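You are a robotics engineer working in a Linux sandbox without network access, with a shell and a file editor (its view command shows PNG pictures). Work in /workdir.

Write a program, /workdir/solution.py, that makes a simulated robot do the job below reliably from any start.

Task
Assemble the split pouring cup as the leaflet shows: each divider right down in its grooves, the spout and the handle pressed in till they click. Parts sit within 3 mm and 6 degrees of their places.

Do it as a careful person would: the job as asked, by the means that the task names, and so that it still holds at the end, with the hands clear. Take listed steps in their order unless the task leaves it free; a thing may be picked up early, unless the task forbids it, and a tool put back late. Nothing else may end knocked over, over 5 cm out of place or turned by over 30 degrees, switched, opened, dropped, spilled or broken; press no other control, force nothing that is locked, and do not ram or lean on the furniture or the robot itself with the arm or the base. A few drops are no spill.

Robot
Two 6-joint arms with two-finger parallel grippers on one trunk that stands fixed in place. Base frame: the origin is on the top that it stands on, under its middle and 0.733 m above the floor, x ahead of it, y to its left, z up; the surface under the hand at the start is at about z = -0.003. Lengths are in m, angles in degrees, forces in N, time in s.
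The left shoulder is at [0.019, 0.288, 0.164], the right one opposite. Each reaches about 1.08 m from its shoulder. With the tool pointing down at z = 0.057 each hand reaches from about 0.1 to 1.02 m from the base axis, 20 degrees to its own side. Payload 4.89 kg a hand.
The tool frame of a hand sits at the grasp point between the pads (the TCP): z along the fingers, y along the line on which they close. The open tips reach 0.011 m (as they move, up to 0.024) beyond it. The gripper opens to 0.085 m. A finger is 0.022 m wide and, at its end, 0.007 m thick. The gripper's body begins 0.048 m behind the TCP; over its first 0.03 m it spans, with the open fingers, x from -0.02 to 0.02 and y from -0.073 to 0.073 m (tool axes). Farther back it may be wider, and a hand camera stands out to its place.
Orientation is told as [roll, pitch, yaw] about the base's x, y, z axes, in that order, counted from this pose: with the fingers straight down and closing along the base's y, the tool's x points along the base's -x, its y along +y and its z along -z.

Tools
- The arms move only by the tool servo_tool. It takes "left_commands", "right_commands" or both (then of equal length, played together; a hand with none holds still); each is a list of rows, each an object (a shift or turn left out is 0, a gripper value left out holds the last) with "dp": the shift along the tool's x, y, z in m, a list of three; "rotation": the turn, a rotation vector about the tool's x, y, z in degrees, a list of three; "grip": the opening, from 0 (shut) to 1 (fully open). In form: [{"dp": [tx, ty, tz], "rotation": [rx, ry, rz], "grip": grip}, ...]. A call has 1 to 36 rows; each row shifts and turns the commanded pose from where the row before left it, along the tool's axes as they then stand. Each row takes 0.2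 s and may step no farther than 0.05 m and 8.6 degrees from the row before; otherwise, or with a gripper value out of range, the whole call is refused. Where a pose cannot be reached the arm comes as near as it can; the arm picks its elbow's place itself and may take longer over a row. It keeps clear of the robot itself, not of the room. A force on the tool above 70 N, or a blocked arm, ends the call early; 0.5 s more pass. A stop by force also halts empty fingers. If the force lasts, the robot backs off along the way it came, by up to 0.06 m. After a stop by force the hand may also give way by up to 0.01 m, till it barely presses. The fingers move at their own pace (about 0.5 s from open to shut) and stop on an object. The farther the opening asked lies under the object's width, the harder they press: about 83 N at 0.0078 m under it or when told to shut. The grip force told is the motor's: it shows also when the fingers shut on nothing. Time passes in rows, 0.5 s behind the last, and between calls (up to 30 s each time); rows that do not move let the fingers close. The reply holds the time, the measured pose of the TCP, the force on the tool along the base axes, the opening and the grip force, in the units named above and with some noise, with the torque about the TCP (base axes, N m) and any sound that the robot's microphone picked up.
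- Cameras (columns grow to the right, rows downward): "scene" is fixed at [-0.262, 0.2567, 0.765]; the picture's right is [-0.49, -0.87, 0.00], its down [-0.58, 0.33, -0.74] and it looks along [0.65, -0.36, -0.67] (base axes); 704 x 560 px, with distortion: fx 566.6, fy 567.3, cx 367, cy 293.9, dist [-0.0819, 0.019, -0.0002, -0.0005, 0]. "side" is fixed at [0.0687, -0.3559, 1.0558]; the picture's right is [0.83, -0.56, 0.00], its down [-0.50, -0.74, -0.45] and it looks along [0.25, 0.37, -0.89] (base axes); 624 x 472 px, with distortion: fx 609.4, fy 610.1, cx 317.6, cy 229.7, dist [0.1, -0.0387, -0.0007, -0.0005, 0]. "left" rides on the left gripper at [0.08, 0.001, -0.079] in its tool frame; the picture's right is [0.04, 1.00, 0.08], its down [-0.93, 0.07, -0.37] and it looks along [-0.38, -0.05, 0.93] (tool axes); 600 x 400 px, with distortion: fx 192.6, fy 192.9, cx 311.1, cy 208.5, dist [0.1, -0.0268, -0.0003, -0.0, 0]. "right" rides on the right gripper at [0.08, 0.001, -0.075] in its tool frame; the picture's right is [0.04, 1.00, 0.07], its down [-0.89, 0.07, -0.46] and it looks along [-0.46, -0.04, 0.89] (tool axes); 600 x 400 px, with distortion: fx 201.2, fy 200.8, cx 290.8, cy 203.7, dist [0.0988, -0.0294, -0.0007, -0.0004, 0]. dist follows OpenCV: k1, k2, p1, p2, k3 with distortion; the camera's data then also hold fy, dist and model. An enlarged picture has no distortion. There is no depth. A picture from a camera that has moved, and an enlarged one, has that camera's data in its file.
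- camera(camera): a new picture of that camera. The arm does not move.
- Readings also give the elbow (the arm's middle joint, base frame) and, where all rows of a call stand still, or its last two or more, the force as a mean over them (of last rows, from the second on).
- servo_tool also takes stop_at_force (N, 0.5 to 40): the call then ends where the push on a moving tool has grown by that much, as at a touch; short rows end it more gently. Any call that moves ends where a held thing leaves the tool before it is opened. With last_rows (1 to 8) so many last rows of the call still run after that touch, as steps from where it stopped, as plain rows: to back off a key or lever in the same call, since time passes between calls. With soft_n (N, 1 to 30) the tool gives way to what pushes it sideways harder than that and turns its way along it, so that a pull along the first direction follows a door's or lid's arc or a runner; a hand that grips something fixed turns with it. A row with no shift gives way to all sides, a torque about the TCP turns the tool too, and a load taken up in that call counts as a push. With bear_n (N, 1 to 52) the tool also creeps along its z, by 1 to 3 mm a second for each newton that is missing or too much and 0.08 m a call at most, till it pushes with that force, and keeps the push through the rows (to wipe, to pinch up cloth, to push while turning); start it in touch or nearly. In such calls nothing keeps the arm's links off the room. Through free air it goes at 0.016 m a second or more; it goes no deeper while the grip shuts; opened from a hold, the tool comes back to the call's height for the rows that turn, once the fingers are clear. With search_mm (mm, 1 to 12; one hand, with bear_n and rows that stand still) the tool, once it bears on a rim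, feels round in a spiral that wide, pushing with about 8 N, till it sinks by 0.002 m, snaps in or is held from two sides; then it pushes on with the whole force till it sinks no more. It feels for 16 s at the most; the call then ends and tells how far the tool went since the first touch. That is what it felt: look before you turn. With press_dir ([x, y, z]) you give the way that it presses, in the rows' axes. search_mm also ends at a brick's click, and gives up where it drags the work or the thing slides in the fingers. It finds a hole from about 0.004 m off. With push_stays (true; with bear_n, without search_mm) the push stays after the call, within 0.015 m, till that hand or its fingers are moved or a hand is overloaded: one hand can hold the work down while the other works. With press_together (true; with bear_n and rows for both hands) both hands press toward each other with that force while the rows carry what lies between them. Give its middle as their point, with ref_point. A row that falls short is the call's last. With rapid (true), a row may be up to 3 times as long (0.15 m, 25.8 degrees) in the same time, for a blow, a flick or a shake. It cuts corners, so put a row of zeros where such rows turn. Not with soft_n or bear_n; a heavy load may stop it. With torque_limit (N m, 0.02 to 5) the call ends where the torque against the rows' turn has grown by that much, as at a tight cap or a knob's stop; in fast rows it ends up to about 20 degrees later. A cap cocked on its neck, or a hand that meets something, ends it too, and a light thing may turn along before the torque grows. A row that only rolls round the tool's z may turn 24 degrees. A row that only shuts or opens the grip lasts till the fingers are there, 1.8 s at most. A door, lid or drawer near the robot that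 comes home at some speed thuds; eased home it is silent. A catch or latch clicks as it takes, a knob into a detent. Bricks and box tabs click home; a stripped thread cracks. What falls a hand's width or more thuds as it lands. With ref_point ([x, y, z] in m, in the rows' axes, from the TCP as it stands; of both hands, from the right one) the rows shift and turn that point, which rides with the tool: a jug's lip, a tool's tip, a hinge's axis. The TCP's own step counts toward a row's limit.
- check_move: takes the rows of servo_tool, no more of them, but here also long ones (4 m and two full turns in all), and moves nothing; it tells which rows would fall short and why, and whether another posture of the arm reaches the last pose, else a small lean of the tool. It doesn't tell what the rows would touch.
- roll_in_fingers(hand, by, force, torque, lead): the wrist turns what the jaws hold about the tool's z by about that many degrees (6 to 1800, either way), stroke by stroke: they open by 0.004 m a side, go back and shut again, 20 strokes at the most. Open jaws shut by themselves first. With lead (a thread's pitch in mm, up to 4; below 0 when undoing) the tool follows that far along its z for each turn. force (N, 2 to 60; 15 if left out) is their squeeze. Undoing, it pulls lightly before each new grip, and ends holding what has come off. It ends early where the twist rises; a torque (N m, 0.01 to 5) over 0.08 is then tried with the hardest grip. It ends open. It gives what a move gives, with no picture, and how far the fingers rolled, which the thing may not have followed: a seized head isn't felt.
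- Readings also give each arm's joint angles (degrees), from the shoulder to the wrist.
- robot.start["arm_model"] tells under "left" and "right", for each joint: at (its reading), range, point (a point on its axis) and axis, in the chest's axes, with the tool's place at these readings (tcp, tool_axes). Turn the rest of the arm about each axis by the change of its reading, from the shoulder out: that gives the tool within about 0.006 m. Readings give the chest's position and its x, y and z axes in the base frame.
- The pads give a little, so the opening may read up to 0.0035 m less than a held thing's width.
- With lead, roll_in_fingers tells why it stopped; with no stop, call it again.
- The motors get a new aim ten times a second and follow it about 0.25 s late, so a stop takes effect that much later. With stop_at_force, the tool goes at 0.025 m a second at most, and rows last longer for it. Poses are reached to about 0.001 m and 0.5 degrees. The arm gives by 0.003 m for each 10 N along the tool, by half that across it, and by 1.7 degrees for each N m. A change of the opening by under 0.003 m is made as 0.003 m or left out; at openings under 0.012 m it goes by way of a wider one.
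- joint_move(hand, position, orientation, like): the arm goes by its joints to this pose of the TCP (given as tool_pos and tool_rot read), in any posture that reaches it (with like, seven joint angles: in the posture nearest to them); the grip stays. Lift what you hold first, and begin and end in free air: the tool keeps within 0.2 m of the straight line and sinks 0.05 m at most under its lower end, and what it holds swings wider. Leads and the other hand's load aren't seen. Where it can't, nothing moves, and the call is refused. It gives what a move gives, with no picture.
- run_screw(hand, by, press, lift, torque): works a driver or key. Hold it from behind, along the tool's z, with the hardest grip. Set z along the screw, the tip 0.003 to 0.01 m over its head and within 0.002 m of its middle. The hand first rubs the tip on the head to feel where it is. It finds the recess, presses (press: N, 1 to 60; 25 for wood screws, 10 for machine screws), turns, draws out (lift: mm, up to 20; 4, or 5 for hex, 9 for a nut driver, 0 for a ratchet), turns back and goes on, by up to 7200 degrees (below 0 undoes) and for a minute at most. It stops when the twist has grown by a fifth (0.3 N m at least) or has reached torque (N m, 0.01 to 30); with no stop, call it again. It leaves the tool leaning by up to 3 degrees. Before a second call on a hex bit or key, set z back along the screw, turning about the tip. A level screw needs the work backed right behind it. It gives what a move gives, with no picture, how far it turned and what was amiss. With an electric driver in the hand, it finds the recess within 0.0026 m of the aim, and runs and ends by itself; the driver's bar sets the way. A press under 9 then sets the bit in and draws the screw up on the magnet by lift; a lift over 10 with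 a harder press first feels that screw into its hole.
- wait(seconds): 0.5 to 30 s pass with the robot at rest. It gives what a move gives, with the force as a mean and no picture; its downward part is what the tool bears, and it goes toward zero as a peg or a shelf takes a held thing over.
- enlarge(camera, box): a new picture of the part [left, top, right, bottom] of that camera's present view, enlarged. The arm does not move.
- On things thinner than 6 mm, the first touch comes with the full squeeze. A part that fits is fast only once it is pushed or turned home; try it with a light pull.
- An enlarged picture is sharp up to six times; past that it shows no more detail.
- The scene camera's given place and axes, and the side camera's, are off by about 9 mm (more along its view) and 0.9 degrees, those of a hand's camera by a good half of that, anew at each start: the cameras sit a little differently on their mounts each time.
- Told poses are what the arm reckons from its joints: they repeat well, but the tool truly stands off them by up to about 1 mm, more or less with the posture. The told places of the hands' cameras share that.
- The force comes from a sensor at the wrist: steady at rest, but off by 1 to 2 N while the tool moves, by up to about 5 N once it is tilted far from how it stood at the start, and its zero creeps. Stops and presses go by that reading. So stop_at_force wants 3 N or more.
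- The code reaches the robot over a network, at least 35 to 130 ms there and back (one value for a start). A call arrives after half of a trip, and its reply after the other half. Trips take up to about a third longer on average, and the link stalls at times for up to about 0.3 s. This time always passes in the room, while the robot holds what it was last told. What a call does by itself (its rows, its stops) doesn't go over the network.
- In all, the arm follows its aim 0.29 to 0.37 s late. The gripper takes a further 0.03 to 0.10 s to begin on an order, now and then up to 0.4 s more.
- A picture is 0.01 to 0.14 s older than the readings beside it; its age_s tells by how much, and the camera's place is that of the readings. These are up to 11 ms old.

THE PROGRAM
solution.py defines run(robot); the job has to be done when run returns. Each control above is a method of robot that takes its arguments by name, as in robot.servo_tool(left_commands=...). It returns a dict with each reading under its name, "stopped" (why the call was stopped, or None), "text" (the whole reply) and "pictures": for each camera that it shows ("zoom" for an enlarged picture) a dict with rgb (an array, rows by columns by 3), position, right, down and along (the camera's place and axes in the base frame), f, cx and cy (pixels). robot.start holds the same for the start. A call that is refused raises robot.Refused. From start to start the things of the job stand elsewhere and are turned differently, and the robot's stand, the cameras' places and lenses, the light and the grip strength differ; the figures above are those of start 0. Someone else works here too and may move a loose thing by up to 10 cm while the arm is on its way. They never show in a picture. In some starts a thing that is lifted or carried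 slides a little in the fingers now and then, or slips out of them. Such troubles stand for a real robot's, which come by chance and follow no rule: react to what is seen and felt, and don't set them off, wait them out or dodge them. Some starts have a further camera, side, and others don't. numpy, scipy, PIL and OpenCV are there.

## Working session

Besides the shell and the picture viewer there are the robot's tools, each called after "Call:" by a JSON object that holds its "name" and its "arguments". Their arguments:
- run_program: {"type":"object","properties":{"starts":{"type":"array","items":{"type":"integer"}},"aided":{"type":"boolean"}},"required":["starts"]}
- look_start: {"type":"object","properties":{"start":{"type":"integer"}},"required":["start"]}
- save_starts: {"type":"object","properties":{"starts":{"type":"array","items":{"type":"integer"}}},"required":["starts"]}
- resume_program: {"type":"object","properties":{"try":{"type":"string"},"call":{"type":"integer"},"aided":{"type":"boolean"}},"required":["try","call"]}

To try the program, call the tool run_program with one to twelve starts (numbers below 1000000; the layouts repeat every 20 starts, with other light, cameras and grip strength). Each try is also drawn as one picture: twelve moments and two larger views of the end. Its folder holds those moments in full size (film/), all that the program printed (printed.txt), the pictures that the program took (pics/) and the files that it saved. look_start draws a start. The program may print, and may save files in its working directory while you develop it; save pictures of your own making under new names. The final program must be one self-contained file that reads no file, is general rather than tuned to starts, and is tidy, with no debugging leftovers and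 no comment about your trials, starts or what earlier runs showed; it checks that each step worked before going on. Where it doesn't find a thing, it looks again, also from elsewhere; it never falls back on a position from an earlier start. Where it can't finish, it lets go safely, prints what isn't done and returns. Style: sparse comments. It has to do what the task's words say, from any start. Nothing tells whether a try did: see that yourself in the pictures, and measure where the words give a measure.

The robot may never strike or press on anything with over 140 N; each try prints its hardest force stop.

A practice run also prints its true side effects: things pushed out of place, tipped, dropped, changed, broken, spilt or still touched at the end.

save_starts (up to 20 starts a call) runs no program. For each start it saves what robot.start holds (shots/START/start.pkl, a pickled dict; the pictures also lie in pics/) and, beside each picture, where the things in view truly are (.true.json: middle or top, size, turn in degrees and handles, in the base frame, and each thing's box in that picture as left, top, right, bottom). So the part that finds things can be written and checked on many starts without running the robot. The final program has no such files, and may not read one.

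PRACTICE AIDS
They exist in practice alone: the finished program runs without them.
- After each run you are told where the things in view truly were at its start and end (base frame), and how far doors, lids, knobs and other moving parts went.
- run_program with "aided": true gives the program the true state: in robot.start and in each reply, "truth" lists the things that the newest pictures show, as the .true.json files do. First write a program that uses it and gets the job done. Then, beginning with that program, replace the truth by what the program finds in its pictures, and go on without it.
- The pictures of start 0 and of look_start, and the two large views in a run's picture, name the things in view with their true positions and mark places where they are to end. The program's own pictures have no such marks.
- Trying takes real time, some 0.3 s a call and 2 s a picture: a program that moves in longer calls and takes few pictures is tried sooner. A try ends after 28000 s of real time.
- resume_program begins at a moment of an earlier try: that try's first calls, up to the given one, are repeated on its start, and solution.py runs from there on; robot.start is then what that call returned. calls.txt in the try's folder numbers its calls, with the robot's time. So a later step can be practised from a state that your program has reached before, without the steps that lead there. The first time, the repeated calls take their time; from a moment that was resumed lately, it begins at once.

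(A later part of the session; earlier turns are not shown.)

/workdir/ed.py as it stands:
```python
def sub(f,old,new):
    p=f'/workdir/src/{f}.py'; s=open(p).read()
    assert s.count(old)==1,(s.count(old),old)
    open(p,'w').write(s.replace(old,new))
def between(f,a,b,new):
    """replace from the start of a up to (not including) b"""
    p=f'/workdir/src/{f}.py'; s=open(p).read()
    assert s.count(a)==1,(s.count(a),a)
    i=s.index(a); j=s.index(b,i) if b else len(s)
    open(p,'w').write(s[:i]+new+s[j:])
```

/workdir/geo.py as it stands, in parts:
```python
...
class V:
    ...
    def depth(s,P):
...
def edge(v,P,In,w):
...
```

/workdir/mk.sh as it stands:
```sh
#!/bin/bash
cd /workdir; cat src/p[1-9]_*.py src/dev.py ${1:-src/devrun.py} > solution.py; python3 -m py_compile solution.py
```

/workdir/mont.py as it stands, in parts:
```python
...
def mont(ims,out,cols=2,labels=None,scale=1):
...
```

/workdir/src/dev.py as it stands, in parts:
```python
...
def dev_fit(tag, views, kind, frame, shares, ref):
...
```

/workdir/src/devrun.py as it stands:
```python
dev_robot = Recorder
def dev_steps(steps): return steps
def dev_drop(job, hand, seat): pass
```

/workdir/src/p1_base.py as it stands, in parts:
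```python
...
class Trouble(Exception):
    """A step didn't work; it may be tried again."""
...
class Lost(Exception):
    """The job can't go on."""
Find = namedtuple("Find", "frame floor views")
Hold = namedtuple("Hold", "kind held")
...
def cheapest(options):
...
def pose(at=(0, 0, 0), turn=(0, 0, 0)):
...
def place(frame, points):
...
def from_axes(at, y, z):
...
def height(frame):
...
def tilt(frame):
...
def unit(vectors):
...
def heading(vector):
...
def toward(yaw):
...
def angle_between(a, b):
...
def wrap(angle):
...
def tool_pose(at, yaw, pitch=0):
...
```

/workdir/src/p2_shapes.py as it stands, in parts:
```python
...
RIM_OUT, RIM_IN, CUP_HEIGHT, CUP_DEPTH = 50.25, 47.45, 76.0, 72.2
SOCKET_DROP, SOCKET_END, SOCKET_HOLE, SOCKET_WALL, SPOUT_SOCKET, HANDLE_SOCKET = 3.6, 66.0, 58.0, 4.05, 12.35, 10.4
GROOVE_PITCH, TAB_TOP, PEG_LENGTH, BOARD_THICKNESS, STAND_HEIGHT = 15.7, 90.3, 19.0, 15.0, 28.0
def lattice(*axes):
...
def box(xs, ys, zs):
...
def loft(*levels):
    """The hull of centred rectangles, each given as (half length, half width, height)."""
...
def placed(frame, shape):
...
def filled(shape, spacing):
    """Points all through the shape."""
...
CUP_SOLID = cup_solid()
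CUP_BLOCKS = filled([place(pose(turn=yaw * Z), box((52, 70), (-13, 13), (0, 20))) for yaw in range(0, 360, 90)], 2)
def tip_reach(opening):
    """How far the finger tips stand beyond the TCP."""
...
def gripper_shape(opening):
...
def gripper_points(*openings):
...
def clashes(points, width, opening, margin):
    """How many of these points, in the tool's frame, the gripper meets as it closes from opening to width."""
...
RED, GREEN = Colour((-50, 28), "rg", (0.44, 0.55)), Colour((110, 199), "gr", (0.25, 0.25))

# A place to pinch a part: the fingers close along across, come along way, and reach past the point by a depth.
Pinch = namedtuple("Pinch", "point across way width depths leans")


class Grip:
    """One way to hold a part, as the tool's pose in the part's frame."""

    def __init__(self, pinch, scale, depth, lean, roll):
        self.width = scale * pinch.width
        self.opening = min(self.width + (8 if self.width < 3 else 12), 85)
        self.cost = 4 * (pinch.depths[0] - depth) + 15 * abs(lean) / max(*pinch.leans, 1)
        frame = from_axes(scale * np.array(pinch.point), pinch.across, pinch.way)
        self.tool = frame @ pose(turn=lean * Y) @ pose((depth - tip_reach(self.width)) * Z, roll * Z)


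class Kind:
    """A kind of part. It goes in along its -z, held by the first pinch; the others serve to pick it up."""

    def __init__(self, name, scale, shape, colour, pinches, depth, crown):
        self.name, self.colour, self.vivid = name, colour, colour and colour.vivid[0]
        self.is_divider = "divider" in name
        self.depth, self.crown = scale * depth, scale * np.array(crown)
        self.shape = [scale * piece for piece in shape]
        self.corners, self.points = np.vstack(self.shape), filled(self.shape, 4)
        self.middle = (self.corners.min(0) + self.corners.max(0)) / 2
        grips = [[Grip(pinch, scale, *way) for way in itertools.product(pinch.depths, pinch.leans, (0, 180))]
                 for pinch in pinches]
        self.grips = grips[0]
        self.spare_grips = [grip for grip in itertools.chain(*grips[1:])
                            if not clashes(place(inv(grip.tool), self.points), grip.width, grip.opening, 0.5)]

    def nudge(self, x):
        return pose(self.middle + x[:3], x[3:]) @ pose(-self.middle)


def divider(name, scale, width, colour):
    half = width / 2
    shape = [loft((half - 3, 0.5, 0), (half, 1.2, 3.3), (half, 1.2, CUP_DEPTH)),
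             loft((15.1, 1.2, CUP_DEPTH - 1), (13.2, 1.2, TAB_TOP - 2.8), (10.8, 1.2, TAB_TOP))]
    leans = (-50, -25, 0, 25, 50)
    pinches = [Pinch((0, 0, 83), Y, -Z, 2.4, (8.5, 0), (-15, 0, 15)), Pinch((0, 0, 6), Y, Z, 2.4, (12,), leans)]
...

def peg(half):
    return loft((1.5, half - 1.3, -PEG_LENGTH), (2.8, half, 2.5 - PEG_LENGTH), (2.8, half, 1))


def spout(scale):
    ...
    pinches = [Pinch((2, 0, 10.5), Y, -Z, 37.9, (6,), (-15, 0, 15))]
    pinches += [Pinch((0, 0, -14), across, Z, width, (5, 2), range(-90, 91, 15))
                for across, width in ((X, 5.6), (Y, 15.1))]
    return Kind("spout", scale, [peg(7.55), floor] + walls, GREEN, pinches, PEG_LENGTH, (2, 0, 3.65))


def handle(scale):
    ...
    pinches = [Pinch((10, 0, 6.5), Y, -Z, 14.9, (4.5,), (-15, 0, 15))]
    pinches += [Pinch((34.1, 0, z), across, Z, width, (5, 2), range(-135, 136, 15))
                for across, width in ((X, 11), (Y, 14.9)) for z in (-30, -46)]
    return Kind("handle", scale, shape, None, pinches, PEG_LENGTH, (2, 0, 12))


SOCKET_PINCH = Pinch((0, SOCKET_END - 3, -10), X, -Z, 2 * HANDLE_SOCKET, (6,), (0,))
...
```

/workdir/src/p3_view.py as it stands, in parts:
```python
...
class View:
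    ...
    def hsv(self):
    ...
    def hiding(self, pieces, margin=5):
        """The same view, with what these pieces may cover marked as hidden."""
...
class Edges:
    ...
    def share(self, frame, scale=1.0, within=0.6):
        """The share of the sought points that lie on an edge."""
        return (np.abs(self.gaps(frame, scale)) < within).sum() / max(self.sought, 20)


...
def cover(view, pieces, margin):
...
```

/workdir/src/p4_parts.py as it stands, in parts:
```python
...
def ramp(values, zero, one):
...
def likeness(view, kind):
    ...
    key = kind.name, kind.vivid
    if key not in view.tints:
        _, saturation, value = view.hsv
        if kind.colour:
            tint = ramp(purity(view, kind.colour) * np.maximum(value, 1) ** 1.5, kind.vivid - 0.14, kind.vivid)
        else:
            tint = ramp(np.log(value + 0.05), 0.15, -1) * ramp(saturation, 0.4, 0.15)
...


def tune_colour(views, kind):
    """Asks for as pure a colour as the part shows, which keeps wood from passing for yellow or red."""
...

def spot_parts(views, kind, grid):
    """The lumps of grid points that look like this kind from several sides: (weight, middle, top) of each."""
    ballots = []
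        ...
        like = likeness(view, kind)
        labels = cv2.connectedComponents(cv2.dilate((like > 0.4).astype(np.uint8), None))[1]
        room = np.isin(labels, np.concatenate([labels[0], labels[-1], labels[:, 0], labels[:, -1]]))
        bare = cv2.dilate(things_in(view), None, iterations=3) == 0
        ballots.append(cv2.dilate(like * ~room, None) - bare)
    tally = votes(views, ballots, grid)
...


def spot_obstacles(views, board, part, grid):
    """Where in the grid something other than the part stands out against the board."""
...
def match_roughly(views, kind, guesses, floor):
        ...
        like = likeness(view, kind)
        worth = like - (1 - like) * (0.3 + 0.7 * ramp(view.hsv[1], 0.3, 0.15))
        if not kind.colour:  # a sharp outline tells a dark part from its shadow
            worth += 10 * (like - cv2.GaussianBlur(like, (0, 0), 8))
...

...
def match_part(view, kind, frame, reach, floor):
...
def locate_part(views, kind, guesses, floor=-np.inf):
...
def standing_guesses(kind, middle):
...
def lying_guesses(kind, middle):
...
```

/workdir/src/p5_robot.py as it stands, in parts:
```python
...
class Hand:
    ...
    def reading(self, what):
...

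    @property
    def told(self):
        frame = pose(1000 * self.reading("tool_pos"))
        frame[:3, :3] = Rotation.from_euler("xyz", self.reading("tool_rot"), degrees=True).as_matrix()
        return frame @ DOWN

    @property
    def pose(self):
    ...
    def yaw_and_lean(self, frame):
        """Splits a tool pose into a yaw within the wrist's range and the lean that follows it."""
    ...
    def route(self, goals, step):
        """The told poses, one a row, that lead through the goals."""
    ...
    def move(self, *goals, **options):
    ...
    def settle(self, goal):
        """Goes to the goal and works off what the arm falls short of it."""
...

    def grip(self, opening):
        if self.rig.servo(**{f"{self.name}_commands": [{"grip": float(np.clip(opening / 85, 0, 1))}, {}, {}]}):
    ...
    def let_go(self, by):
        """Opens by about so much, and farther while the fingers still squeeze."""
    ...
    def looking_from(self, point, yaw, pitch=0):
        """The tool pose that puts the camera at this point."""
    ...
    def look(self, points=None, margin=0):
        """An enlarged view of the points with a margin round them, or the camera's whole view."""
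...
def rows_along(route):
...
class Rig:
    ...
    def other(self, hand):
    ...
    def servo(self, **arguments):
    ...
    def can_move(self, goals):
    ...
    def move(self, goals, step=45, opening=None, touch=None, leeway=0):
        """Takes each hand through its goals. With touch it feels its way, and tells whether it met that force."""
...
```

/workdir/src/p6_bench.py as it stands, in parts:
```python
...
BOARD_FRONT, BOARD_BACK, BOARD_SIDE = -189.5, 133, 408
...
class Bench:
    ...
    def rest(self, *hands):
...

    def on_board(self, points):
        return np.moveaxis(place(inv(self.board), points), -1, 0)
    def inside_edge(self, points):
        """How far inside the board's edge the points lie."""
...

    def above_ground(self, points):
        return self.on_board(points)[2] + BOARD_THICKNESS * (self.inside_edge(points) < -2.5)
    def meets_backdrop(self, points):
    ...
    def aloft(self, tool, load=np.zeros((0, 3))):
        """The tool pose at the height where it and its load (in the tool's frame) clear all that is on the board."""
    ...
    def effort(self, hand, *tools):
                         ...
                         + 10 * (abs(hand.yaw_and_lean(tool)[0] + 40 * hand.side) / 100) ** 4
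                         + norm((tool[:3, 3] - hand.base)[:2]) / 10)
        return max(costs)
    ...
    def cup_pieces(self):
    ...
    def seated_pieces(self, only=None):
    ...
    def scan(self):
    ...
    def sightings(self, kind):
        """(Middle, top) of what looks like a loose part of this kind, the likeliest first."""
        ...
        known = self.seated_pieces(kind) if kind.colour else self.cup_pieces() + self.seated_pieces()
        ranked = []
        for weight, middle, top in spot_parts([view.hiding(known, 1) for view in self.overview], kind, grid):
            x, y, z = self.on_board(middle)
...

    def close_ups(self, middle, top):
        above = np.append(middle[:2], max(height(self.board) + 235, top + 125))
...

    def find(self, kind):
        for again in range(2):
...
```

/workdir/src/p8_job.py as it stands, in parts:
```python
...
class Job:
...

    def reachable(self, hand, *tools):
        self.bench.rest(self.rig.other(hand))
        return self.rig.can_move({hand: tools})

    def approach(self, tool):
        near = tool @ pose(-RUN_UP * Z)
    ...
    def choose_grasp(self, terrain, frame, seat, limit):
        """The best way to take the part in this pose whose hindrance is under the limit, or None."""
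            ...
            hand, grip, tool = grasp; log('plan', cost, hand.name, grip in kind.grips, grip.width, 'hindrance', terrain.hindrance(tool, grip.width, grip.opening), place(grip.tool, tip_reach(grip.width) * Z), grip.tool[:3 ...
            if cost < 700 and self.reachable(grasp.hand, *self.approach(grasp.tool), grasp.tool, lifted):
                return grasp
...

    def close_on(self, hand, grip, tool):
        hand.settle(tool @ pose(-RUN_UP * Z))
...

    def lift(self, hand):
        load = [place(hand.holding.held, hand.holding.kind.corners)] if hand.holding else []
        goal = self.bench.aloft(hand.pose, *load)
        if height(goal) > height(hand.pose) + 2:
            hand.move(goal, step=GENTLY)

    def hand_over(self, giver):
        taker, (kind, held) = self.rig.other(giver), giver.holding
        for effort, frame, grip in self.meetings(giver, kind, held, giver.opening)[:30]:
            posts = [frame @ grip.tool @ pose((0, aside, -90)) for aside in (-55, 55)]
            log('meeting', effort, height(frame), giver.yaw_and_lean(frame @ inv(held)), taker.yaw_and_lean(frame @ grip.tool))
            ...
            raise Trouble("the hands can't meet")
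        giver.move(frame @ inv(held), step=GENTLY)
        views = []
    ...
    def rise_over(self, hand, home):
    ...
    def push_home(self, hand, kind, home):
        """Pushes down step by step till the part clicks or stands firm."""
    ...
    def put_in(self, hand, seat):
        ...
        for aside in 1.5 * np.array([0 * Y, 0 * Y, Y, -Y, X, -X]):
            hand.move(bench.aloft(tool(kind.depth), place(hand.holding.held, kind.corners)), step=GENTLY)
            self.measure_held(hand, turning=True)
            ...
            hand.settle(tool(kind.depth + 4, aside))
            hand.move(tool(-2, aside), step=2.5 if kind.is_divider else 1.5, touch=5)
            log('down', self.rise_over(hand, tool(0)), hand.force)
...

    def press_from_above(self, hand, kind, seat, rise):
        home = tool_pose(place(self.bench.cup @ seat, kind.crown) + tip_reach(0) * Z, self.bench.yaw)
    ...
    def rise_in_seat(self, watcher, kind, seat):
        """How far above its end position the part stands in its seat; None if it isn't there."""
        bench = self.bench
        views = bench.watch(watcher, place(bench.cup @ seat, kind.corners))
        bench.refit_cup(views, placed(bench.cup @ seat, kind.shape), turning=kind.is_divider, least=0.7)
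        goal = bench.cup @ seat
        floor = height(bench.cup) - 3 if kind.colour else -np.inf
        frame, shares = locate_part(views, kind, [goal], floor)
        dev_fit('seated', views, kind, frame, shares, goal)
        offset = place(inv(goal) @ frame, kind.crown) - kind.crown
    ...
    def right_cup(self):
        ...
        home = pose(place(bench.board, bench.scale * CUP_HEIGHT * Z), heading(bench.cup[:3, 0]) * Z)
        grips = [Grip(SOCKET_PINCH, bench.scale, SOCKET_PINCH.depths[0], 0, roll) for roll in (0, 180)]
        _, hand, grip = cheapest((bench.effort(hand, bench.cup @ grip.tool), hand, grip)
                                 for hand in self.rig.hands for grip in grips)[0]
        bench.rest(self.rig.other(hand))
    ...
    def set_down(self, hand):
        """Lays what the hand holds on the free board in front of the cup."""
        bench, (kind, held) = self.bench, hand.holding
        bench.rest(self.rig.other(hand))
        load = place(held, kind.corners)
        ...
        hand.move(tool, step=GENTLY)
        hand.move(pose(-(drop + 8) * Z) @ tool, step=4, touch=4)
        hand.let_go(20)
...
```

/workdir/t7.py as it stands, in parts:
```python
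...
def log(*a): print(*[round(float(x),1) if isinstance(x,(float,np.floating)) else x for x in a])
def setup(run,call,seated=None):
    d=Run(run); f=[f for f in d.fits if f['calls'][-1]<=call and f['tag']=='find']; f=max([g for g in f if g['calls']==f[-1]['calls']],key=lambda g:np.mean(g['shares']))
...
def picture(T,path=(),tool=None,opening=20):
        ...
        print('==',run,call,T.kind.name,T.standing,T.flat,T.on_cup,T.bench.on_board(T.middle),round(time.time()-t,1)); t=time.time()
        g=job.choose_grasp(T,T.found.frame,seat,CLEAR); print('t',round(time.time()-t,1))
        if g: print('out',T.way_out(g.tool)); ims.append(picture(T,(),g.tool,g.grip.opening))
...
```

View /workdir/v/a.png

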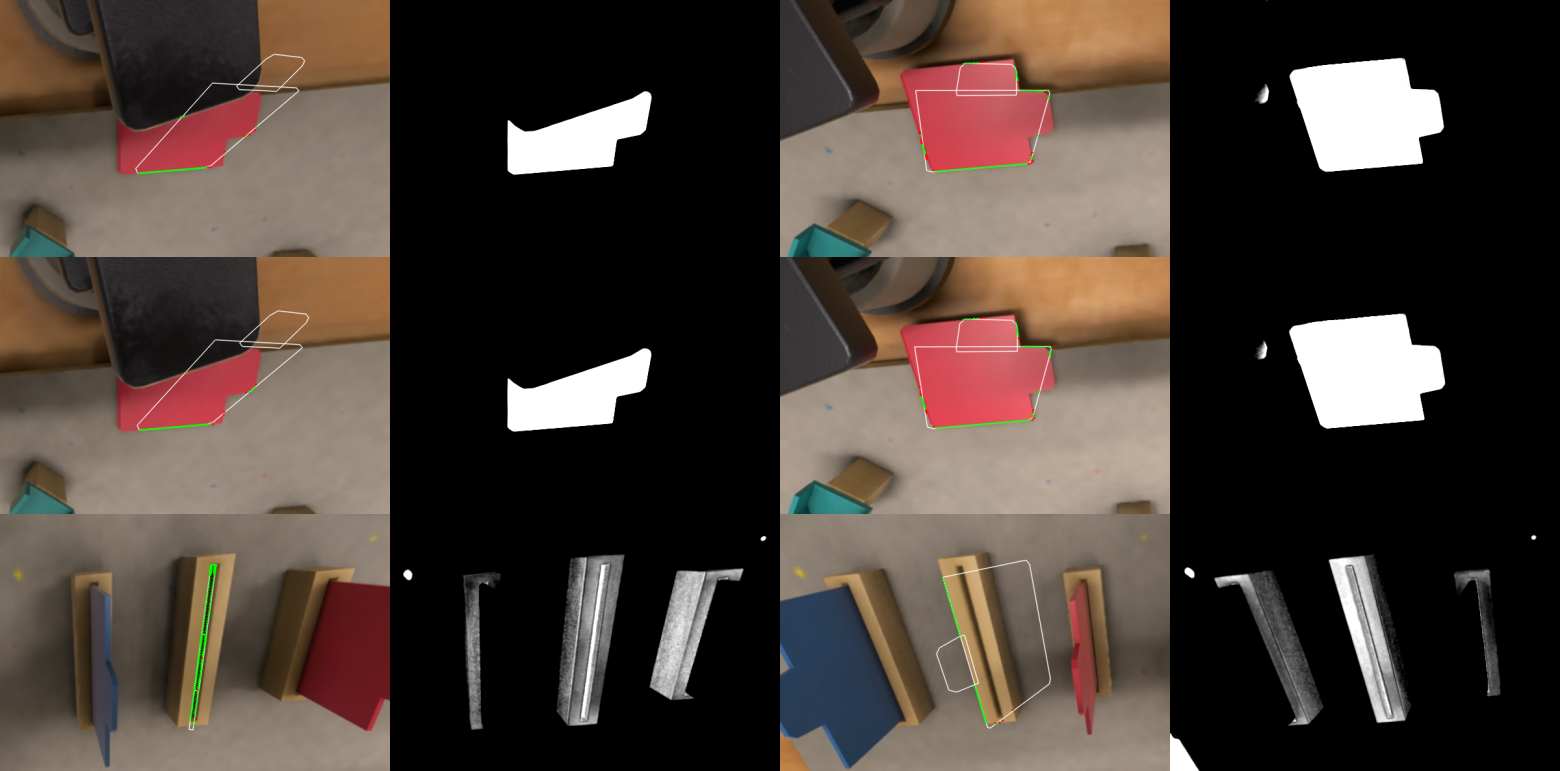

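```bash
cd /workdir && python3 - <<'E'
from ed import *
between('p2_shapes','# A place to pinch a part','def peg(half)','''# A place to pinch a part: the fingers close along across, come along way, and reach past the point by a depth.
Pinch = namedtuple("Pinch", "point across way width depths leans cost", defaults=[0])


class Grip:
    """One way to hold a part, as the tool's pose in the part's frame."""

    def __init__(self, pinch, scale, depth, lean, roll):
        self.width = scale * pinch.width
        self.opening = min(self.width + (8 if self.width < 3 else 12), 85)
        self.cost = pinch.cost + 4 * (pinch.depths[0] - depth) + 15 * abs(lean) / max(*np.abs(pinch.leans), 1)
        frame = from_axes(scale * np.array(pinch.point), pinch.across, pinch.way)
        self.tool = frame @ pose(turn=lean * Y) @ pose((depth - tip_reach(self.width)) * Z, roll * Z)


def grips_at(pinches, scale):
    return [Grip(pinch, scale, *way) for pinch in pinches for way in itertools.product(pinch.depths, pinch.leans, (0, 180))]


def lowest_point(tool, opening):
    return place(tool, np.vstack(gripper_shape(opening)))[:, 2].min()


class Kind:
    """A kind of part. It goes in along its -z, held by one of its grips; spare grips only serve to pick it up."""

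    def __init__(self, name, scale, shape, colour, pinches, spare_pinches, depth, crown):
        self.name, self.colour, self.vivid = name, colour, colour and colour.vivid[0]
        self.is_divider = "divider" in name
        self.depth, self.crown = scale * depth, scale * np.array(crown)
        self.shape = [scale * piece for piece in shape]
        self.corners, self.points = np.vstack(self.shape), filled(self.shape, 4)
        self.middle = (self.corners.min(0) + self.corners.max(0)) / 2
        self.grips = [grip for grip in grips_at(pinches, scale) if lowest_point(grip.tool, grip.width) > self.depth - 45]
        self.spare_grips = [grip for grip in grips_at(spare_pinches, scale)
                            if not clashes(place(inv(grip.tool), self.points), grip.width, grip.opening, 0.5)]

    def nudge(self, x):
        return pose(self.middle + x[:3], x[3:]) @ pose(-self.middle)


def tab_pinches(depths, leans, cost=0):
    return [Pinch((0, 0, 85), X, side * Y, 29.6, depths, leans, cost) for side in (-1, 1)]


def divider(name, scale, width, colour):
    half = width / 2
    shape = [loft((half - 3, 0.5, 0), (half, 1.2, 3.3), (half, 1.2, CUP_DEPTH)),
             loft((15.1, 1.2, CUP_DEPTH - 1), (13.2, 1.2, TAB_TOP - 2.8), (10.8, 1.2, TAB_TOP))]
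    wide, slight = (-50, -25, 0, 25, 50), (-20, 0, 20)
    pinches = [Pinch((0, 0, 83), Y, -Z, 2.4, (8.5, 0), (-15, 0, 15))]
    spares = [Pinch((0, 0, 6), Y, Z, 2.4, (12,), wide)] + tab_pinches((12, 7, 4), slight, 30)
    for side in (-1, 1):
        pinches += [Pinch((side * (half - 6), 0, z), side * Y, -Z, 2.4, (8,), leans, cost)
                    for z, leans, cost in ((66, (0, 25, 50), 40), (52, (45, 65), 60))]
        spares += [Pinch((side * (half - 6), 0, z), Y, -side * X, 2.4, (12,), wide) for z in (10, 30, 50)]
        spares += [Pinch((x * end, 0, CUP_DEPTH / 2), Z, side * Y, CUP_DEPTH, (16, 11, 6), slight)
                   for x in (29, 38) for end in (-1, 1) if x < half]
        spares += [Pinch((0, 0, z), X, side * Y, width, (16, 11, 6), slight) for z in (14, 36, 58) if width < 72]
        spares += [Pinch((0, side * 8, 83), X, -Z, 29.4, (7,), (0,), 60)]
    return Kind(f"{name} divider", scale, shape, colour, pinches, spares, CUP_DEPTH, (0, 0, TAB_TOP))


''')
sub('p2_shapes','''    pinches += [Pinch((0, 0, -14), across, Z, width, (5, 2), range(-90, 91, 15))
                for across, width in ((X, 5.6), (Y, 15.1))]
    return Kind("spout", scale, [peg(7.55), floor] + walls, GREEN, pinches,''','''    spares = [Pinch((0, 0, -14), across, Z, width, (5, 2), range(-90, 91, 15)) for across, width in ((X, 5.6), (Y, 15.1))]
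    return Kind("spout", scale, [peg(7.55), floor] + walls, GREEN, pinches, spares,''')
sub('p2_shapes','''    pinches += [Pinch((34.1, 0, z), across, Z, width, (5, 2), range(-135, 136, 15))
                for across, width in ((X, 11), (Y, 14.9)) for z in (-30, -46)]
    return Kind("handle", scale, shape, None, pinches,''','''    spares = [Pinch((34.1, 0, z), across, Z, width, (5, 2), range(-135, 136, 15))
              for across, width in ((X, 11), (Y, 14.9)) for z in (-30, -46)]
    return Kind("handle", scale, shape, None, pinches, spares,''')
sub('p3_view','max(self.sought, 20)','max(self.sought, 40)')
sub('p4_parts','def spot_parts(views, kind, grid):','def spot_parts(views, kind, board, grid):')
sub('p4_parts','(like > 0.4)','(like > 0.2)')
sub('p4_parts','''labels[:, 0], labels[:, -1]]))
''','''labels[:, 0], labels[:, -1]]))
        room &= cover(view, [board], 0) == 0
''')
sub('p4_parts','''        worth = like - (1 - like) * (0.3 + 0.7 * ramp(view.hsv[1], 0.3, 0.15))
''','''        _, saturation, value = view.hsv
        bare = ramp(saturation, 0.3, 0.15) * (ramp(value, 0.4, 0.6) if kind.colour else 1)
        worth = like - (1 - like) * (0.3 + 0.7 * bare)
''')
# bench
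sub('p6_bench','''    def above_ground(self, points):''','''    def board_top(self):
        return place(self.board, self.scale * box((BOARD_FRONT + 8, BOARD_BACK - 8), (8 - BOARD_SIDE, BOARD_SIDE - 8), 0))

    def above_ground(self, points):''')
sub('p6_bench','''        ranked = []
        for weight, middle, top in spot_parts([view.hiding(known, 1) for view in self.overview], kind, grid):''','''        views, ranked = [view.hiding(known, 1) for view in self.overview], []
        for weight, middle, top in spot_parts(views, kind, self.board_top(), grid):''')
sub('p6_bench','''                         + norm((tool[:3, 3] - hand.base)[:2]) / 10)''','''                         + 80 * max(hand.side * tool[:3, 2] @ self.board[:3, 1], 0)
                         + norm((tool[:3, 3] - hand.base)[:2]) / 10)''')
between('p6_bench','    def close_ups(self','    def find(self','''    def viewpoints(self, middle, top):
        """A hand and three of its poses that look at the spot: from both sides and from above."""
        above = np.append(middle[:2], max(height(self.board) + 235, top + 125))
        plans = []
        for hand, turn in itertools.product(self.hands, (0, 50, 130)):
            yaw = self.yaw - hand.side * turn
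            tools = [hand.looking_from(above - back * toward(yaw) + aside * toward(yaw + 90 * hand.side), yaw)
                     for back, aside in ((65, -95), (65, 85), (20, 0))]
            plans.append((self.effort(hand, *tools) + turn / 2, hand, tools))
        for effort, hand, tools in cheapest(plans):
            if effort < 400 and self.reachable(hand, *tools):
                return hand, tools
        return None, []

    def examine(self, kind, middle, top, expected=()):
        """Looks closely for such a part at the spot, standing or lying; None if there is none."""
        hand, tools = self.viewpoints(middle, top)
        if not hand:
            return None
        if kind.is_divider and norm((middle - self.cup[:3, 3])[:2]) < RIM_OUT:
            standing = height(self.cup) - 3, standing_guesses(kind, np.append(middle[:2], top - TAB_TOP / 2))
        else:
            standing = height(self.board) + STAND_HEIGHT, standing_guesses(kind, middle)
        views, fits, earlier = [], [], list(expected)
        for posts, (floor, guesses) in ((tools[:2], standing), (tools[2:], (-np.inf, lying_guesses(kind, middle)))):
            for post in posts:
                hand.move(post, opening=85)
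                views.append(hand.look([middle], 80).hiding(self.seated_pieces(kind), 1))
            tune_colour(views, kind)
            frame, shares = locate_part(views, kind, earlier + guesses, floor)
            dev_fit('find', views, kind, frame, shares, self.board)
            earlier.append(frame)
            if shares.mean() > 0.45 and np.percentile(self.above_ground(place(frame, kind.points)), 3) > -4:
                fits.append((-shares.sum(), Find(frame, floor, views)))
                if shares.mean() > 0.65 and tilt(frame) < 8:
                    break
        return cheapest(fits)[0][1] if fits else None

''')
sub('p6_bench','''    def on_board(self, points):''','''    def reachable(self, hand, *tools):
        self.rest(self.rig.other(hand))
        return self.rig.can_move({hand: tools})

    def on_board(self, points):''')
between('p6_bench','    def find(self',None,'''    def find(self, kind, expected=None):
        """A loose part of this kind; it is sought first in the pose that is expected."""
        for again in range(2):
            if again or not self.overview:
                self.scan()
            spots = self.sightings(kind) + ([(place(self.cup, 15 * Z), height(self.cup) + 30)] if again else [])
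            if expected is not None and not again:
                spots.insert(0, (place(expected, kind.middle), place(expected, kind.corners)[:, 2].max(), [expected]))
            for spot in spots:
                found = self.examine(kind, *spot)
                if found:
                    self.visited.append(place(found.frame, kind.middle))
                    return found
        raise Lost(f"no {kind.name} was found")


''')
sub('p5_robot','''    def grip(self, opening):''','''    def wipe(self, goals, force):
        """Goes slowly through the goals while it bears down with this force; it stops where it meets something."""
        rows = rows_along(self.route(goals, 3))
        for first in range(0, len(rows), 32):
            stopped = self.rig.servo(**{f"{self.name}_commands": [{}] * 4 + rows[first:first + 32]},
                                     bear_n=force, stop_at_force=force + 6)
            log('wiped', stopped, self.force, (self.pose - goals[-1])[:3, 3])
            if stopped:
                break
        self.aim = self.told

    def grip(self, opening):''')
E
cat > src/p7_terrain.py <<'E'
RUN_UP, GENTLY, CLEAR = 50, 25, 100
SHIFT_PITCH, SHIFT_STEPS = np.array([10, 10, 15]), np.array([34, 22, 12])
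SHIFTS = SHIFT_PITCH * lattice(*(np.arange(-steps, steps + 1) for steps in SHIFT_STEPS))


class Terrain:
    """A part that was found, and the room that is left round it. A shift of it is (x, y, turn about its middle)."""

    CELL = 3

    def __init__(self, bench, kind, found):
        self.bench, self.kind, self.found, self.frame = bench, kind, found, found.frame
        self.points, self.middle = place(self.frame, kind.points), place(self.frame, kind.middle)
        self.outline = place(self.frame, filled(kind.shape, 14))
        self.level = bench.on_board(self.points)[2].min()
        radii = norm(place(inv(bench.cup), self.points)[:, :2], axis=1) / bench.scale
        self.on_cup = radii.mean() < RIM_IN or (self.level > 50 and radii.min() < SOCKET_END)
        self.slope = 90 - abs(90 - angle_between(self.frame[:3, 1], Z)) if kind.is_divider else 0
        self.flat = kind.is_divider and self.slope < 4
        self.standing = tilt(self.frame) < 8 and not self.on_cup

    @cached_property
    def field(self):
        bench = self.bench
        corner = bench.board @ pose((BOARD_FRONT - 70, bench.on_board(self.middle)[1] - 270, -BOARD_THICKNESS))
        grid = place(corner, self.CELL * lattice(range(150), range(180), range(48)))
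        grid[..., 2] = np.maximum(grid[..., 2], height(bench.board) + 9)  # stains lie flat, things rise
        views = [view.hiding(bench.cup_pieces() + bench.seated_pieces()) for view in bench.overview + self.found.views]
        taken = spot_obstacles(views, bench.board_top(), placed(self.frame, self.kind.shape), grid)
        taken &= grid[..., 2] < height(bench.cup) + 22
        known = [place(bench.cup, bench.scale * CUP_SOLID), place(bench.board, bench.scale * CUP_BLOCKS)]
        known += [place(bench.cup @ seat, filled(kind.shape, 2)) for kind, seat in bench.seated]
        cells = np.round(place(inv(corner), np.vstack(known)) / self.CELL).astype(int)
        taken[tuple(cells[((cells >= 0) & (cells < taken.shape)).all(1)].T)] = True
        return corner, ramp(self.CELL * distance_transform_edt(~taken), 10, 1.5) ** 2

    def crowding(self, points):
        """For each point: from 0 if it is well clear of the other things to 1 if it meets one."""
        corner, values = self.field
        return map_coordinates(values, np.moveaxis(place(inv(corner), points), -1, 0) / self.CELL, order=1)

    def hindrance(self, tool, *openings):
        """What speaks against moving in along the fingers to this pose; from CLEAR on they are likely to touch."""
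        if self.standing:
            return 0
        points = np.vstack([place(tool @ pose(-back * Z), gripper_points(*openings)) for back in (0, RUN_UP / 3, RUN_UP)])
        if self.bench.above_ground(points).min() < 0.8:
            return np.inf
        crowding = self.crowding(points)
        return 80 * crowding.max() + 5 * np.sqrt(crowding.sum())

    def way_out(self, tool):
        """The first move of the gripped part, after which it can go straight up without taking anything along."""
        if self.standing:
            return 25 * Z
        _, normal, along = self.frame[:3, :3].T
        slopes = unit(Z - normal * normal[2]), along * np.sign(along[2])
        moves = [25 * Z] + [length * slope for slope in slopes for length in (40, 80)]
        moves += [length * (way + 0.2 * Z) for way in toward(np.arange(0, 360, 30)) for length in (15, 35)]
        points = np.vstack([self.points[::3], place(tool, gripper_points(20))[::3]])

        def cost(move):
            path = np.vstack([np.linspace(0 * Z, move, 7)[1:], np.linspace(move, move + 90 * Z, 16)[1:]])
            swept = points + path[:, None]
            return (self.crowding(swept) ** 4 + self.bench.meets_backdrop(swept)).sum() + norm(move[:2]) / 10

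        return min(moves, key=cost)

    def shifting(self, shift):
        return pose(self.middle + shift * (1, 1, 0), shift[2] * Z) @ pose(-self.middle)

    def shifts_to(self, spot, yaw):
        """The shifts that bring a flat divider's middle to this spot of the board, with its width along yaw."""
        way = place(self.bench.board, spot) - self.middle
        return [(*way[:2], wrap(self.bench.yaw + yaw + turn - heading(self.frame[:3, 0]))) for turn in (0, 180)]

    def shifts_to_edge(self):
        """After these a flat divider juts out over the board's edge."""
        bench, shifts = self.bench, []
        spots = [((BOARD_FRONT, y, 0), 180) for y in range(-360, 361, 30)]
        spots += [((x, side * BOARD_SIDE, 0), side * 90) for x in range(-120, 91, 30) for side in (-1, 1)]
        for spot, outward in spots:
            spot = bench.scale * np.array(spot) - 11 * toward(outward)
            if all(norm((spot - bench.on_board(hand.base))[:2]) > 220 for hand in bench.hands):
                shifts += self.shifts_to(spot, outward)
        return shifts

    def shifts_to_block(self):
        """After these one side of a flat divider is over the block behind the cup."""
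        return self.shifts_to((62 * self.bench.scale + self.kind.corners[:, 0].max()) * X, 0)

    def crowding_by_shift(self, body):
        """The sum and the worst of the crowding of these points, which go along with the part, after each shift."""
        results = []
        for turn in SHIFTS[0, 0, :, 2]:
            points = SHIFTS[:, :, :1] * (1, 1, 0) + place(self.shifting(turn * Z), body)
            crowding = np.maximum(self.crowding(points), self.bench.meets_backdrop(points))
            results.append((crowding.sum(2), crowding.max(2)))
        return np.moveaxis(results, 0, -1)

    def free_paths(self, body, goals, on_board):
        """The paths on which the body gets to one of the goals, the freest first, as lists of displacements."""
        crowding, worst = self.crowding_by_shift(body)
        blocked = (worst > 0.95) | (on_board & (self.bench.inside_edge(self.middle + SHIFTS * (1, 1, 0)) < 3))
        tolls, lengths = 2 * crowding + 30 * blocked, norm(lattice(*[(-1, 0, 1)] * 3), axis=-1)
        costs = np.where(SHIFTS.any(3), np.inf, 0)
        for _ in range(80):
            costs = np.minimum(costs, grey_erosion(costs, structure=-lengths, mode="nearest") + tolls)
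        goals = np.reshape(goals, (-1, 3))
        goals = goals[(np.abs(goals) <= SHIFT_PITCH * SHIFT_STEPS).all(1)]
        cells = np.round(goals / SHIFT_PITCH).astype(int) + SHIFT_STEPS
        padded = np.pad(costs, 1, constant_values=np.inf)
        for i in np.argsort((costs + 6 * tolls)[tuple(cells.T)])[:12]:
            trail = [cells[i]]
            while (trail[0] != SHIFT_STEPS).any():
                around = np.where(lengths > 0, padded[tuple(slice(j, j + 3) for j in trail[0])] + lengths, np.inf)
                trail.insert(0, trail[0] + np.unravel_index(around.argmin(), around.shape) - 1)
            trail = tuple(np.transpose(trail))
            log('slide', costs[tuple(cells[i])], goals[i], ''.join(str(int(b)) for b in blocked[trail]))
            if not blocked[trail][5:].any():
                yield [self.shifting(shift) for shift in (*SHIFTS[trail][:-1], goals[i])]

    def slides(self, goals):
        hand = self.middle + 40 * toward(np.arange(0, 360, 30)) + 80 * Z
        return self.free_paths(np.vstack([self.outline, hand]), goals, True)


E
python3 - <<'E'
from ed import *
between('p8_job','    def reachable(self','    def approach(','')
sub('p8_job','and self.reachable(grasp.hand','and bench.reachable(grasp.hand')
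between('p8_job','    def close_on(self','    def lift(self','''    def squeeze(self, hand, grip):
        hand.grip(grip.width - 4.5)
        log('gripped', hand.name, hand.opening, grip.width, hand.force, hand.reading('grasp_force'))
        if abs(hand.opening - grip.width) > 1.1 + grip.width / 25 or hand.reading("grasp_force") < 10:
            raise Trouble("the grip missed")

    def close_on(self, hand, grip, tool):
        hand.settle(tool @ pose(-RUN_UP * Z))
        if hand.move(tool, step=3, touch=5) and (inv(tool) @ hand.pose)[2, 3] < -2.5:
            raise Trouble("the fingers met something on their way")
        self.squeeze(hand, grip)

    def leader(self, options):
        """(Hand, tool poses) for the best of these (cost, tool poses) that a hand can follow, or None."""
        plans = [(cost + self.bench.effort(hand, *tools[::3], tools[-1]), hand, tools)
                 for (cost, tools), hand in itertools.product(cheapest(options)[:40], self.rig.hands)
                 if np.ptp([hand.yaw_and_lean(tool)[0] for tool in tools]) < 200]
        for cost, hand, tools in cheapest(plans)[:6]:
            log('touch', cost, hand.name, hand.yaw_and_lean(tools[0]), hand.yaw_and_lean(tools[-1]))
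            if cost < 500 and self.bench.reachable(hand, self.bench.aloft(tools[0]), *tools):
                return hand, tools
        return None

    def land(self, hand, tool, opening, highest):
        """Comes down on what lies a few mm under the tips at this pose: the displacement to where they touch."""
        self.bench.overview = []
        hand.move(self.bench.aloft(tool), opening=opening)
        hand.settle(self.bench.aloft(tool))
        touched = hand.move(tool, step=4, touch=6) or hand.move(pose(-12 * Z) @ tool, step=1.2, touch=4)
        log('touched', touched, height(hand.pose) - height(tool))
        if not touched or lowest_point(hand.pose, opening) > highest:
            raise Trouble("the finger tips didn't land where they should")
        return pose((height(hand.pose) - height(tool)) * Z)

    def slide(self, terrain, goals, will_do=lambda frame: True):
        """Slides the part under the finger tips to a goal that will do: its new pose, or None if there is no way."""
        kind, opening = terrain.kind, 26 * terrain.kind.is_divider
        for path in terrain.slides(goals):
            options = []
            for aside, yaw, pitch in itertools.product((0 * X, X, -X, Z, -Z), range(0, 360, 30), (0, 15)):
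                spot = terrain.points[norm(kind.points - kind.points.mean(0) - 12 * aside, axis=1).argmin()]
                tools = [step @ tool_pose(spot + 8 * Z, yaw, pitch) @ pose(-tip_reach(opening) * Z) for step in path]
                tips = place(tools[-1], box(0, (-opening / 2 - 4, opening / 2 + 4), tip_reach(opening)))
                hindrance = max(terrain.hindrance(tool, opening) for tool in tools[::2])
                if hindrance < 1.3 * CLEAR and self.bench.inside_edge(tips).min() > 8:
                    options.append((hindrance + 15 * norm(aside) + pitch, tools))
            plan = options and will_do(path[-1] @ terrain.frame) and self.leader(options)
            if plan:
                hand, tools = plan
                down = self.land(hand, tools[0], opening, terrain.points[:, 2].max() + 4)
                hand.wipe([down @ tool for tool in tools], 6 if terrain.on_cup else 12)
                hand.move(pose(20 * Z) @ hand.pose, step=5)
                self.lift(hand)
                return path[-1] @ terrain.frame
        return None

    def ferry(self, terrain, grips, will_do):
        """Nips a flat divider's tab with the very tips, which holds for a short way, and lays it where it will do."""
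        bench, frame, opening = self.bench, terrain.frame, grips[0].opening
        nips = [pose(4 * Z) @ tool_pose((frame @ grip.tool)[:3, 3], heading(-(frame @ grip.tool)[:3, 0])) for grip in grips]
        nips = [nip for nip in nips if terrain.hindrance(nip, opening) < CLEAR]
        if not nips:
            return None
        up = pose((STAND_HEIGHT + 8 - terrain.level) * Z)
        body = place(up, np.vstack([terrain.outline] + placed(nips[0], gripper_shape(opening)[:-2])))
        for path in terrain.free_paths(body, terrain.shifts_to_block() + terrain.shifts_to_edge(), False):
            options = [(0, [nip] + [up @ step @ nip for step in path]) for nip in nips]
            plan = will_do(pose((10 - terrain.level) * Z) @ path[-1] @ frame) and self.leader(options)
            if plan:
                hand, tools = plan
                hand.move(pose(-2.5 * Z) @ self.land(hand, tools[0], opening, terrain.middle[2] + 3) @ tools[0])
                self.squeeze(hand, grips[0])
                hand.move(*tools[1:], step=15)
                laid = pose(-terrain.level * Z) @ inv(up) @ tools[-1]
                on_block = norm((path[-1] @ pose(terrain.middle) - bench.cup)[:2, 3]) < 140
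                hand.move(pose(18 * on_block * Z) @ laid, step=8)
                hand.let_go(8)
                self.lift(hand)
                return pose(-terrain.level * Z) @ path[-1] @ frame
        return None

    def rearrange(self, terrain, seat):
        """Brings the part to where it is easier to grip: its new pose, or None if there is no way."""
        def can_grip(frame):
            return self.choose_grasp(terrain, frame, seat, CLEAR)

        around = toward(np.arange(0, 360, 20))
        if not terrain.flat:
            return None if terrain.standing or terrain.on_cup else self.slide(terrain, 60 * around)
        if terrain.on_cup:
            return self.slide(terrain, 25 * around, can_grip)
        grips = [grip for grip in grips_at(tab_pinches((0,), (0,)), self.bench.scale) if tilt(terrain.frame @ grip.tool) > 90]
        frame = self.slide(terrain, terrain.shifts_to_edge(), can_grip) if terrain.level > -7 else None
        frame = self.ferry(terrain, grips, can_grip) if frame is None else frame
        if frame is None:
            fingers = place(terrain.frame @ grips[0].tool, filled(gripper_shape(grips[0].opening + 8)[:-2], 25))
            frame = self.slide(terrain, SHIFTS[(terrain.crowding_by_shift(fingers)[1] < 0.05) & (norm(SHIFTS, axis=3) > 20)])
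        return frame

    def find_grasp(self, kind, seat):
        """Finds such a part and, if need be, rearranges it till it can be gripped: (terrain, grasp)."""
        expected = None
        for _ in range(7):
            terrain = Terrain(self.bench, kind, self.bench.find(kind, expected))
            log('terrain', terrain.standing, terrain.slope, terrain.on_cup)
            patience = 2 if terrain.slope < 25 else 4
            limit = CLEAR if terrain.slope < 25 else 1.6 * CLEAR
            grasp = len(self.missed) < patience and self.choose_grasp(terrain, terrain.frame, seat, limit)
            expected = None if grasp else self.rearrange(terrain, seat)
            if expected is None:
                grasp = grasp or self.choose_grasp(terrain, terrain.frame, seat, 2 * CLEAR)
            if grasp:
                return terrain, grasp
            self.missed = []
        raise Lost(f"the {kind.name} can't be gripped where it lies")

    def pick_up(self, kind, seat):
        """Finds such a part and lifts it: (the hand, its grip)."""
        terrain, (hand, grip, tool) = self.find_grasp(kind, seat)
        frame, floor, _ = terrain.found
        hand.move(*self.approach(tool), opening=grip.opening)
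        self.missed.append(tool)
        view = hand.look(terrain.points, 10)
        dev_fit('pre', [view], kind, frame, match_part(view, kind, frame, 3, floor).share(frame, within=2), self.bench.board)
        if match_part(view, kind, frame, 3, floor).share(frame, within=2) < 0.25:
            raise (CupMoved if terrain.standing else Trouble)(f"the {kind.name} has moved")
        self.close_on(hand, grip, tool)
        held = inv(hand.pose) @ frame
        log('way out', terrain.way_out(tool))
        if hand.move(pose(terrain.way_out(tool)) @ tool, step=5, touch=10):
            raise Trouble(f"the {kind.name} sticks")
        self.missed, hand.holding = [], Hold(kind, held)
        self.lift(hand)
        return hand, grip

''')
between('p8_job','    def lift(self','    def hand_over(','''    def lift(self, hand):
        goal = self.bench.aloft(hand.pose, hand.load)
        if height(goal) > height(hand.pose) + 2:
            hand.move(goal, step=GENTLY)

    def carry(self, hand, goal):
        way = [max(self.bench.aloft(tool, hand.load), tool, key=height) for tool in hand.route([goal], GENTLY)[3:-1:3]]
        hand.move(*way, goal, step=GENTLY)

''')
sub('p5_robot','''    @property
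    def pieces(self):''','''    @property
    def load(self):
        """The corners of what it holds, in the tool's frame."""
        return place(self.holding.held, self.holding.kind.corners) if self.holding else np.zeros((0, 3))

    @property
    def pieces(self):''')
sub('p8_job','giver.move(frame @ inv(held), step=GENTLY)','self.carry(giver, frame @ inv(held))')
sub('p8_job','hand.move(bench.aloft(tool(kind.depth), place(hand.holding.held, kind.corners)), step=GENTLY)','self.carry(hand, bench.aloft(tool(kind.depth), hand.load))')
between('p8_job','''            hand.move(tool(-2, aside)''','    def press_from_above','''            short = kind.depth - lowest_point(inv(hand.holding.held), hand.opening) if kind.is_divider else 0
            hand.move(tool(short + 3 if short > 1 else -2, aside), step=2.5 if kind.is_divider else 1.5, touch=5)
            log('down', short, self.rise_over(hand, tool(0)), hand.force)
            if self.rise_over(hand, tool(0)) < kind.depth - 6:
                break
            hand.move(pose(10 * Z) @ hand.pose, step=5)
        else:
            raise Trouble(f"the {kind.name} doesn't go in")
        if short <= 1:  # else the fingers would meet the rim, and the divider slides the rest of the way
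            self.push_home(hand, kind, tool(0))
        hand.let_go(3.5)
        hand.move(hand.pose @ pose(-10 * Z), step=3)
        hand.move(hand.pose @ pose(-25 * Z), step=5, opening=hand.opening + 4)
        hand.move(pose(85 * Z) @ hand.pose)

''')
between('p8_job','''        bench, (kind, held) = self.bench, hand.holding
        bench.rest(self.rig.other(hand))''','        hand.move(pose(-(drop + 8)','''        bench = self.bench
        bench.rest(self.rig.other(hand))
        tool = tool_pose((0, 0, 0), bench.yaw)
        tool = bench.aloft(pose(place(bench.board, -130 * X) - place(tool, hand.load.mean(0))) @ tool, hand.load)
        drop = place(tool, hand.load)[:, 2].min() - height(bench.board)
        self.carry(hand, tool)
''')
sub('p8_job','''        grips = [Grip(SOCKET_PINCH, bench.scale, SOCKET_PINCH.depths[0], 0, roll) for roll in (0, 180)]
''','')
sub('p8_job','for hand in self.rig.hands for grip in grips)[0]','for hand in self.rig.hands for grip in grips_at([SOCKET_PINCH], bench.scale))[0]')
s=open('t7.py').read(); i=s.index("        g=job.choose_grasp(T,T.found.frame,seat,CLEAR)")
s=s[:i]+'''        g=job.choose_grasp(T,T.found.frame,seat,CLEAR if T.slope<25 else 1.6*CLEAR); print('t',round(time.time()-t,1))
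        if g: print('out',T.way_out(g.tool)); ims.append(picture(T,(),g.tool,g.grip.opening))
        else:
            lead=job.leader
            def leader(o):
                p=lead(o)
                if p: ims.append(picture(T,[t@inv(p[1][0]) for t in p[1]],p[1][0],30)); raise StopIteration
            job.leader=leader
            try: job.rearrange(T,seat); print('no slide'); g=job.choose_grasp(T,T.found.frame,seat,2*CLEAR); ims.append(picture(T,(),g and g.tool,g.grip.opening if g else 0))
            except StopIteration: pass
        print('t',round(time.time()-t,1))
    mont(ims,'v/a.png',3 if len(ims)>4 else 2,scale=0.75)
'''
s=s.replace("def setup(","import off; off.log=log\ndef setup(")
open('t7.py','w').write(s)
E
./mk.sh && python3 t7.py 015_start9 82 015_start15 94 015_start15 335 015_start15 458 015_start15 1056 013_start35 79 | awk '!/^slide/ || c++<3 {print} /^==|^plan|^touch/{c=0}' | cut -c1-190
```

```text
== 015_start9 82 wide divider False True False [ 88.51 -80.86   1.88] 1.6
t 0.0
slide 202.7 [-260.73  -58.08   -2.64] 0000000011000000000000000000
slide 203.4 [-266.25  -28.59   -2.64] 00000000110000000000000000000
slide 203.9 [-255.21  -87.56   -2.64] 0000000011000000000000000000
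plan 185.6 left False 72.2 hindrance 0.0 [-37.99 -16.    36.09] [ 0. -1.  0.] (10.601228399334843, array([-0.45,  0.2 ,  0.  ]))
touch 57.7 right (103.2404733343727, array([0., 0., 0.])) (100.6020336410746, array([0., 0., 0.]))
t 13.2
== 015_start15 94 wide divider False False False [-106.02  -27.78   13.34] 1.7
plan 246.2 left False 30.2 hindrance 0.0 [ 0.   -4.   86.73] [ 0. -1.  0.] (-109.79091594020919, array([12.98,  1.07,  0.  ]))
t 2.7
out [ 0.  0. 25.]
t 2.7
== 015_start15 335 medium divider False False False [  -1.67 -192.57   36.46] 1.5
plan 335.9 left True 2.4 hindrance 151.6 [35.09  0.   60.09] [-0.42  0.   -0.91] (-5.006706200006619, array([-39.3 , -21.12,   0.  ]))
t 0.2
out [11.76 48.08 62.85]
t 0.2
== 015_start15 458 medium divider False False False [  51.51 -186.37   31.47] 1.5
plan 287.9 left True 2.4 hindrance 138.1 [ 0.    0.   76.19] [ 0.  0. -1.] (-12.87158375616579, array([-51.05,   0.73,   0.  ]))
t 0.3
out [35.  0.  7.]
t 0.4
== 015_start15 1056 narrow divider False False True [28.36  3.04 50.94] 1.5
plan 222.6 left True 2.4 hindrance 136.0 [ 0.    0.   76.19] [ 0.  0. -1.] (-94.02212721193416, array([ 0.05,  0.09, -0.  ]))
t 0.3
out [-0.06  0.   80.  ]
t 0.4
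== 013_start35 79 wide divider False True True [24.82  2.34 74.19] 1.5
t 0.1
slide 129.0 [25.  0.  0.] 111
plan 184.9 right False 72.9 hindrance 0.0 [ 29.27 -16.    36.43] [ 0. -1.  0.] (-51.666794298992784, array([-0.34, -0.1 , -0.  ]))
touch 100.6 left (-60.0, array([0., 0., 0.])) (-60.0, array([0., 0., 0.]))
t 12.0
```

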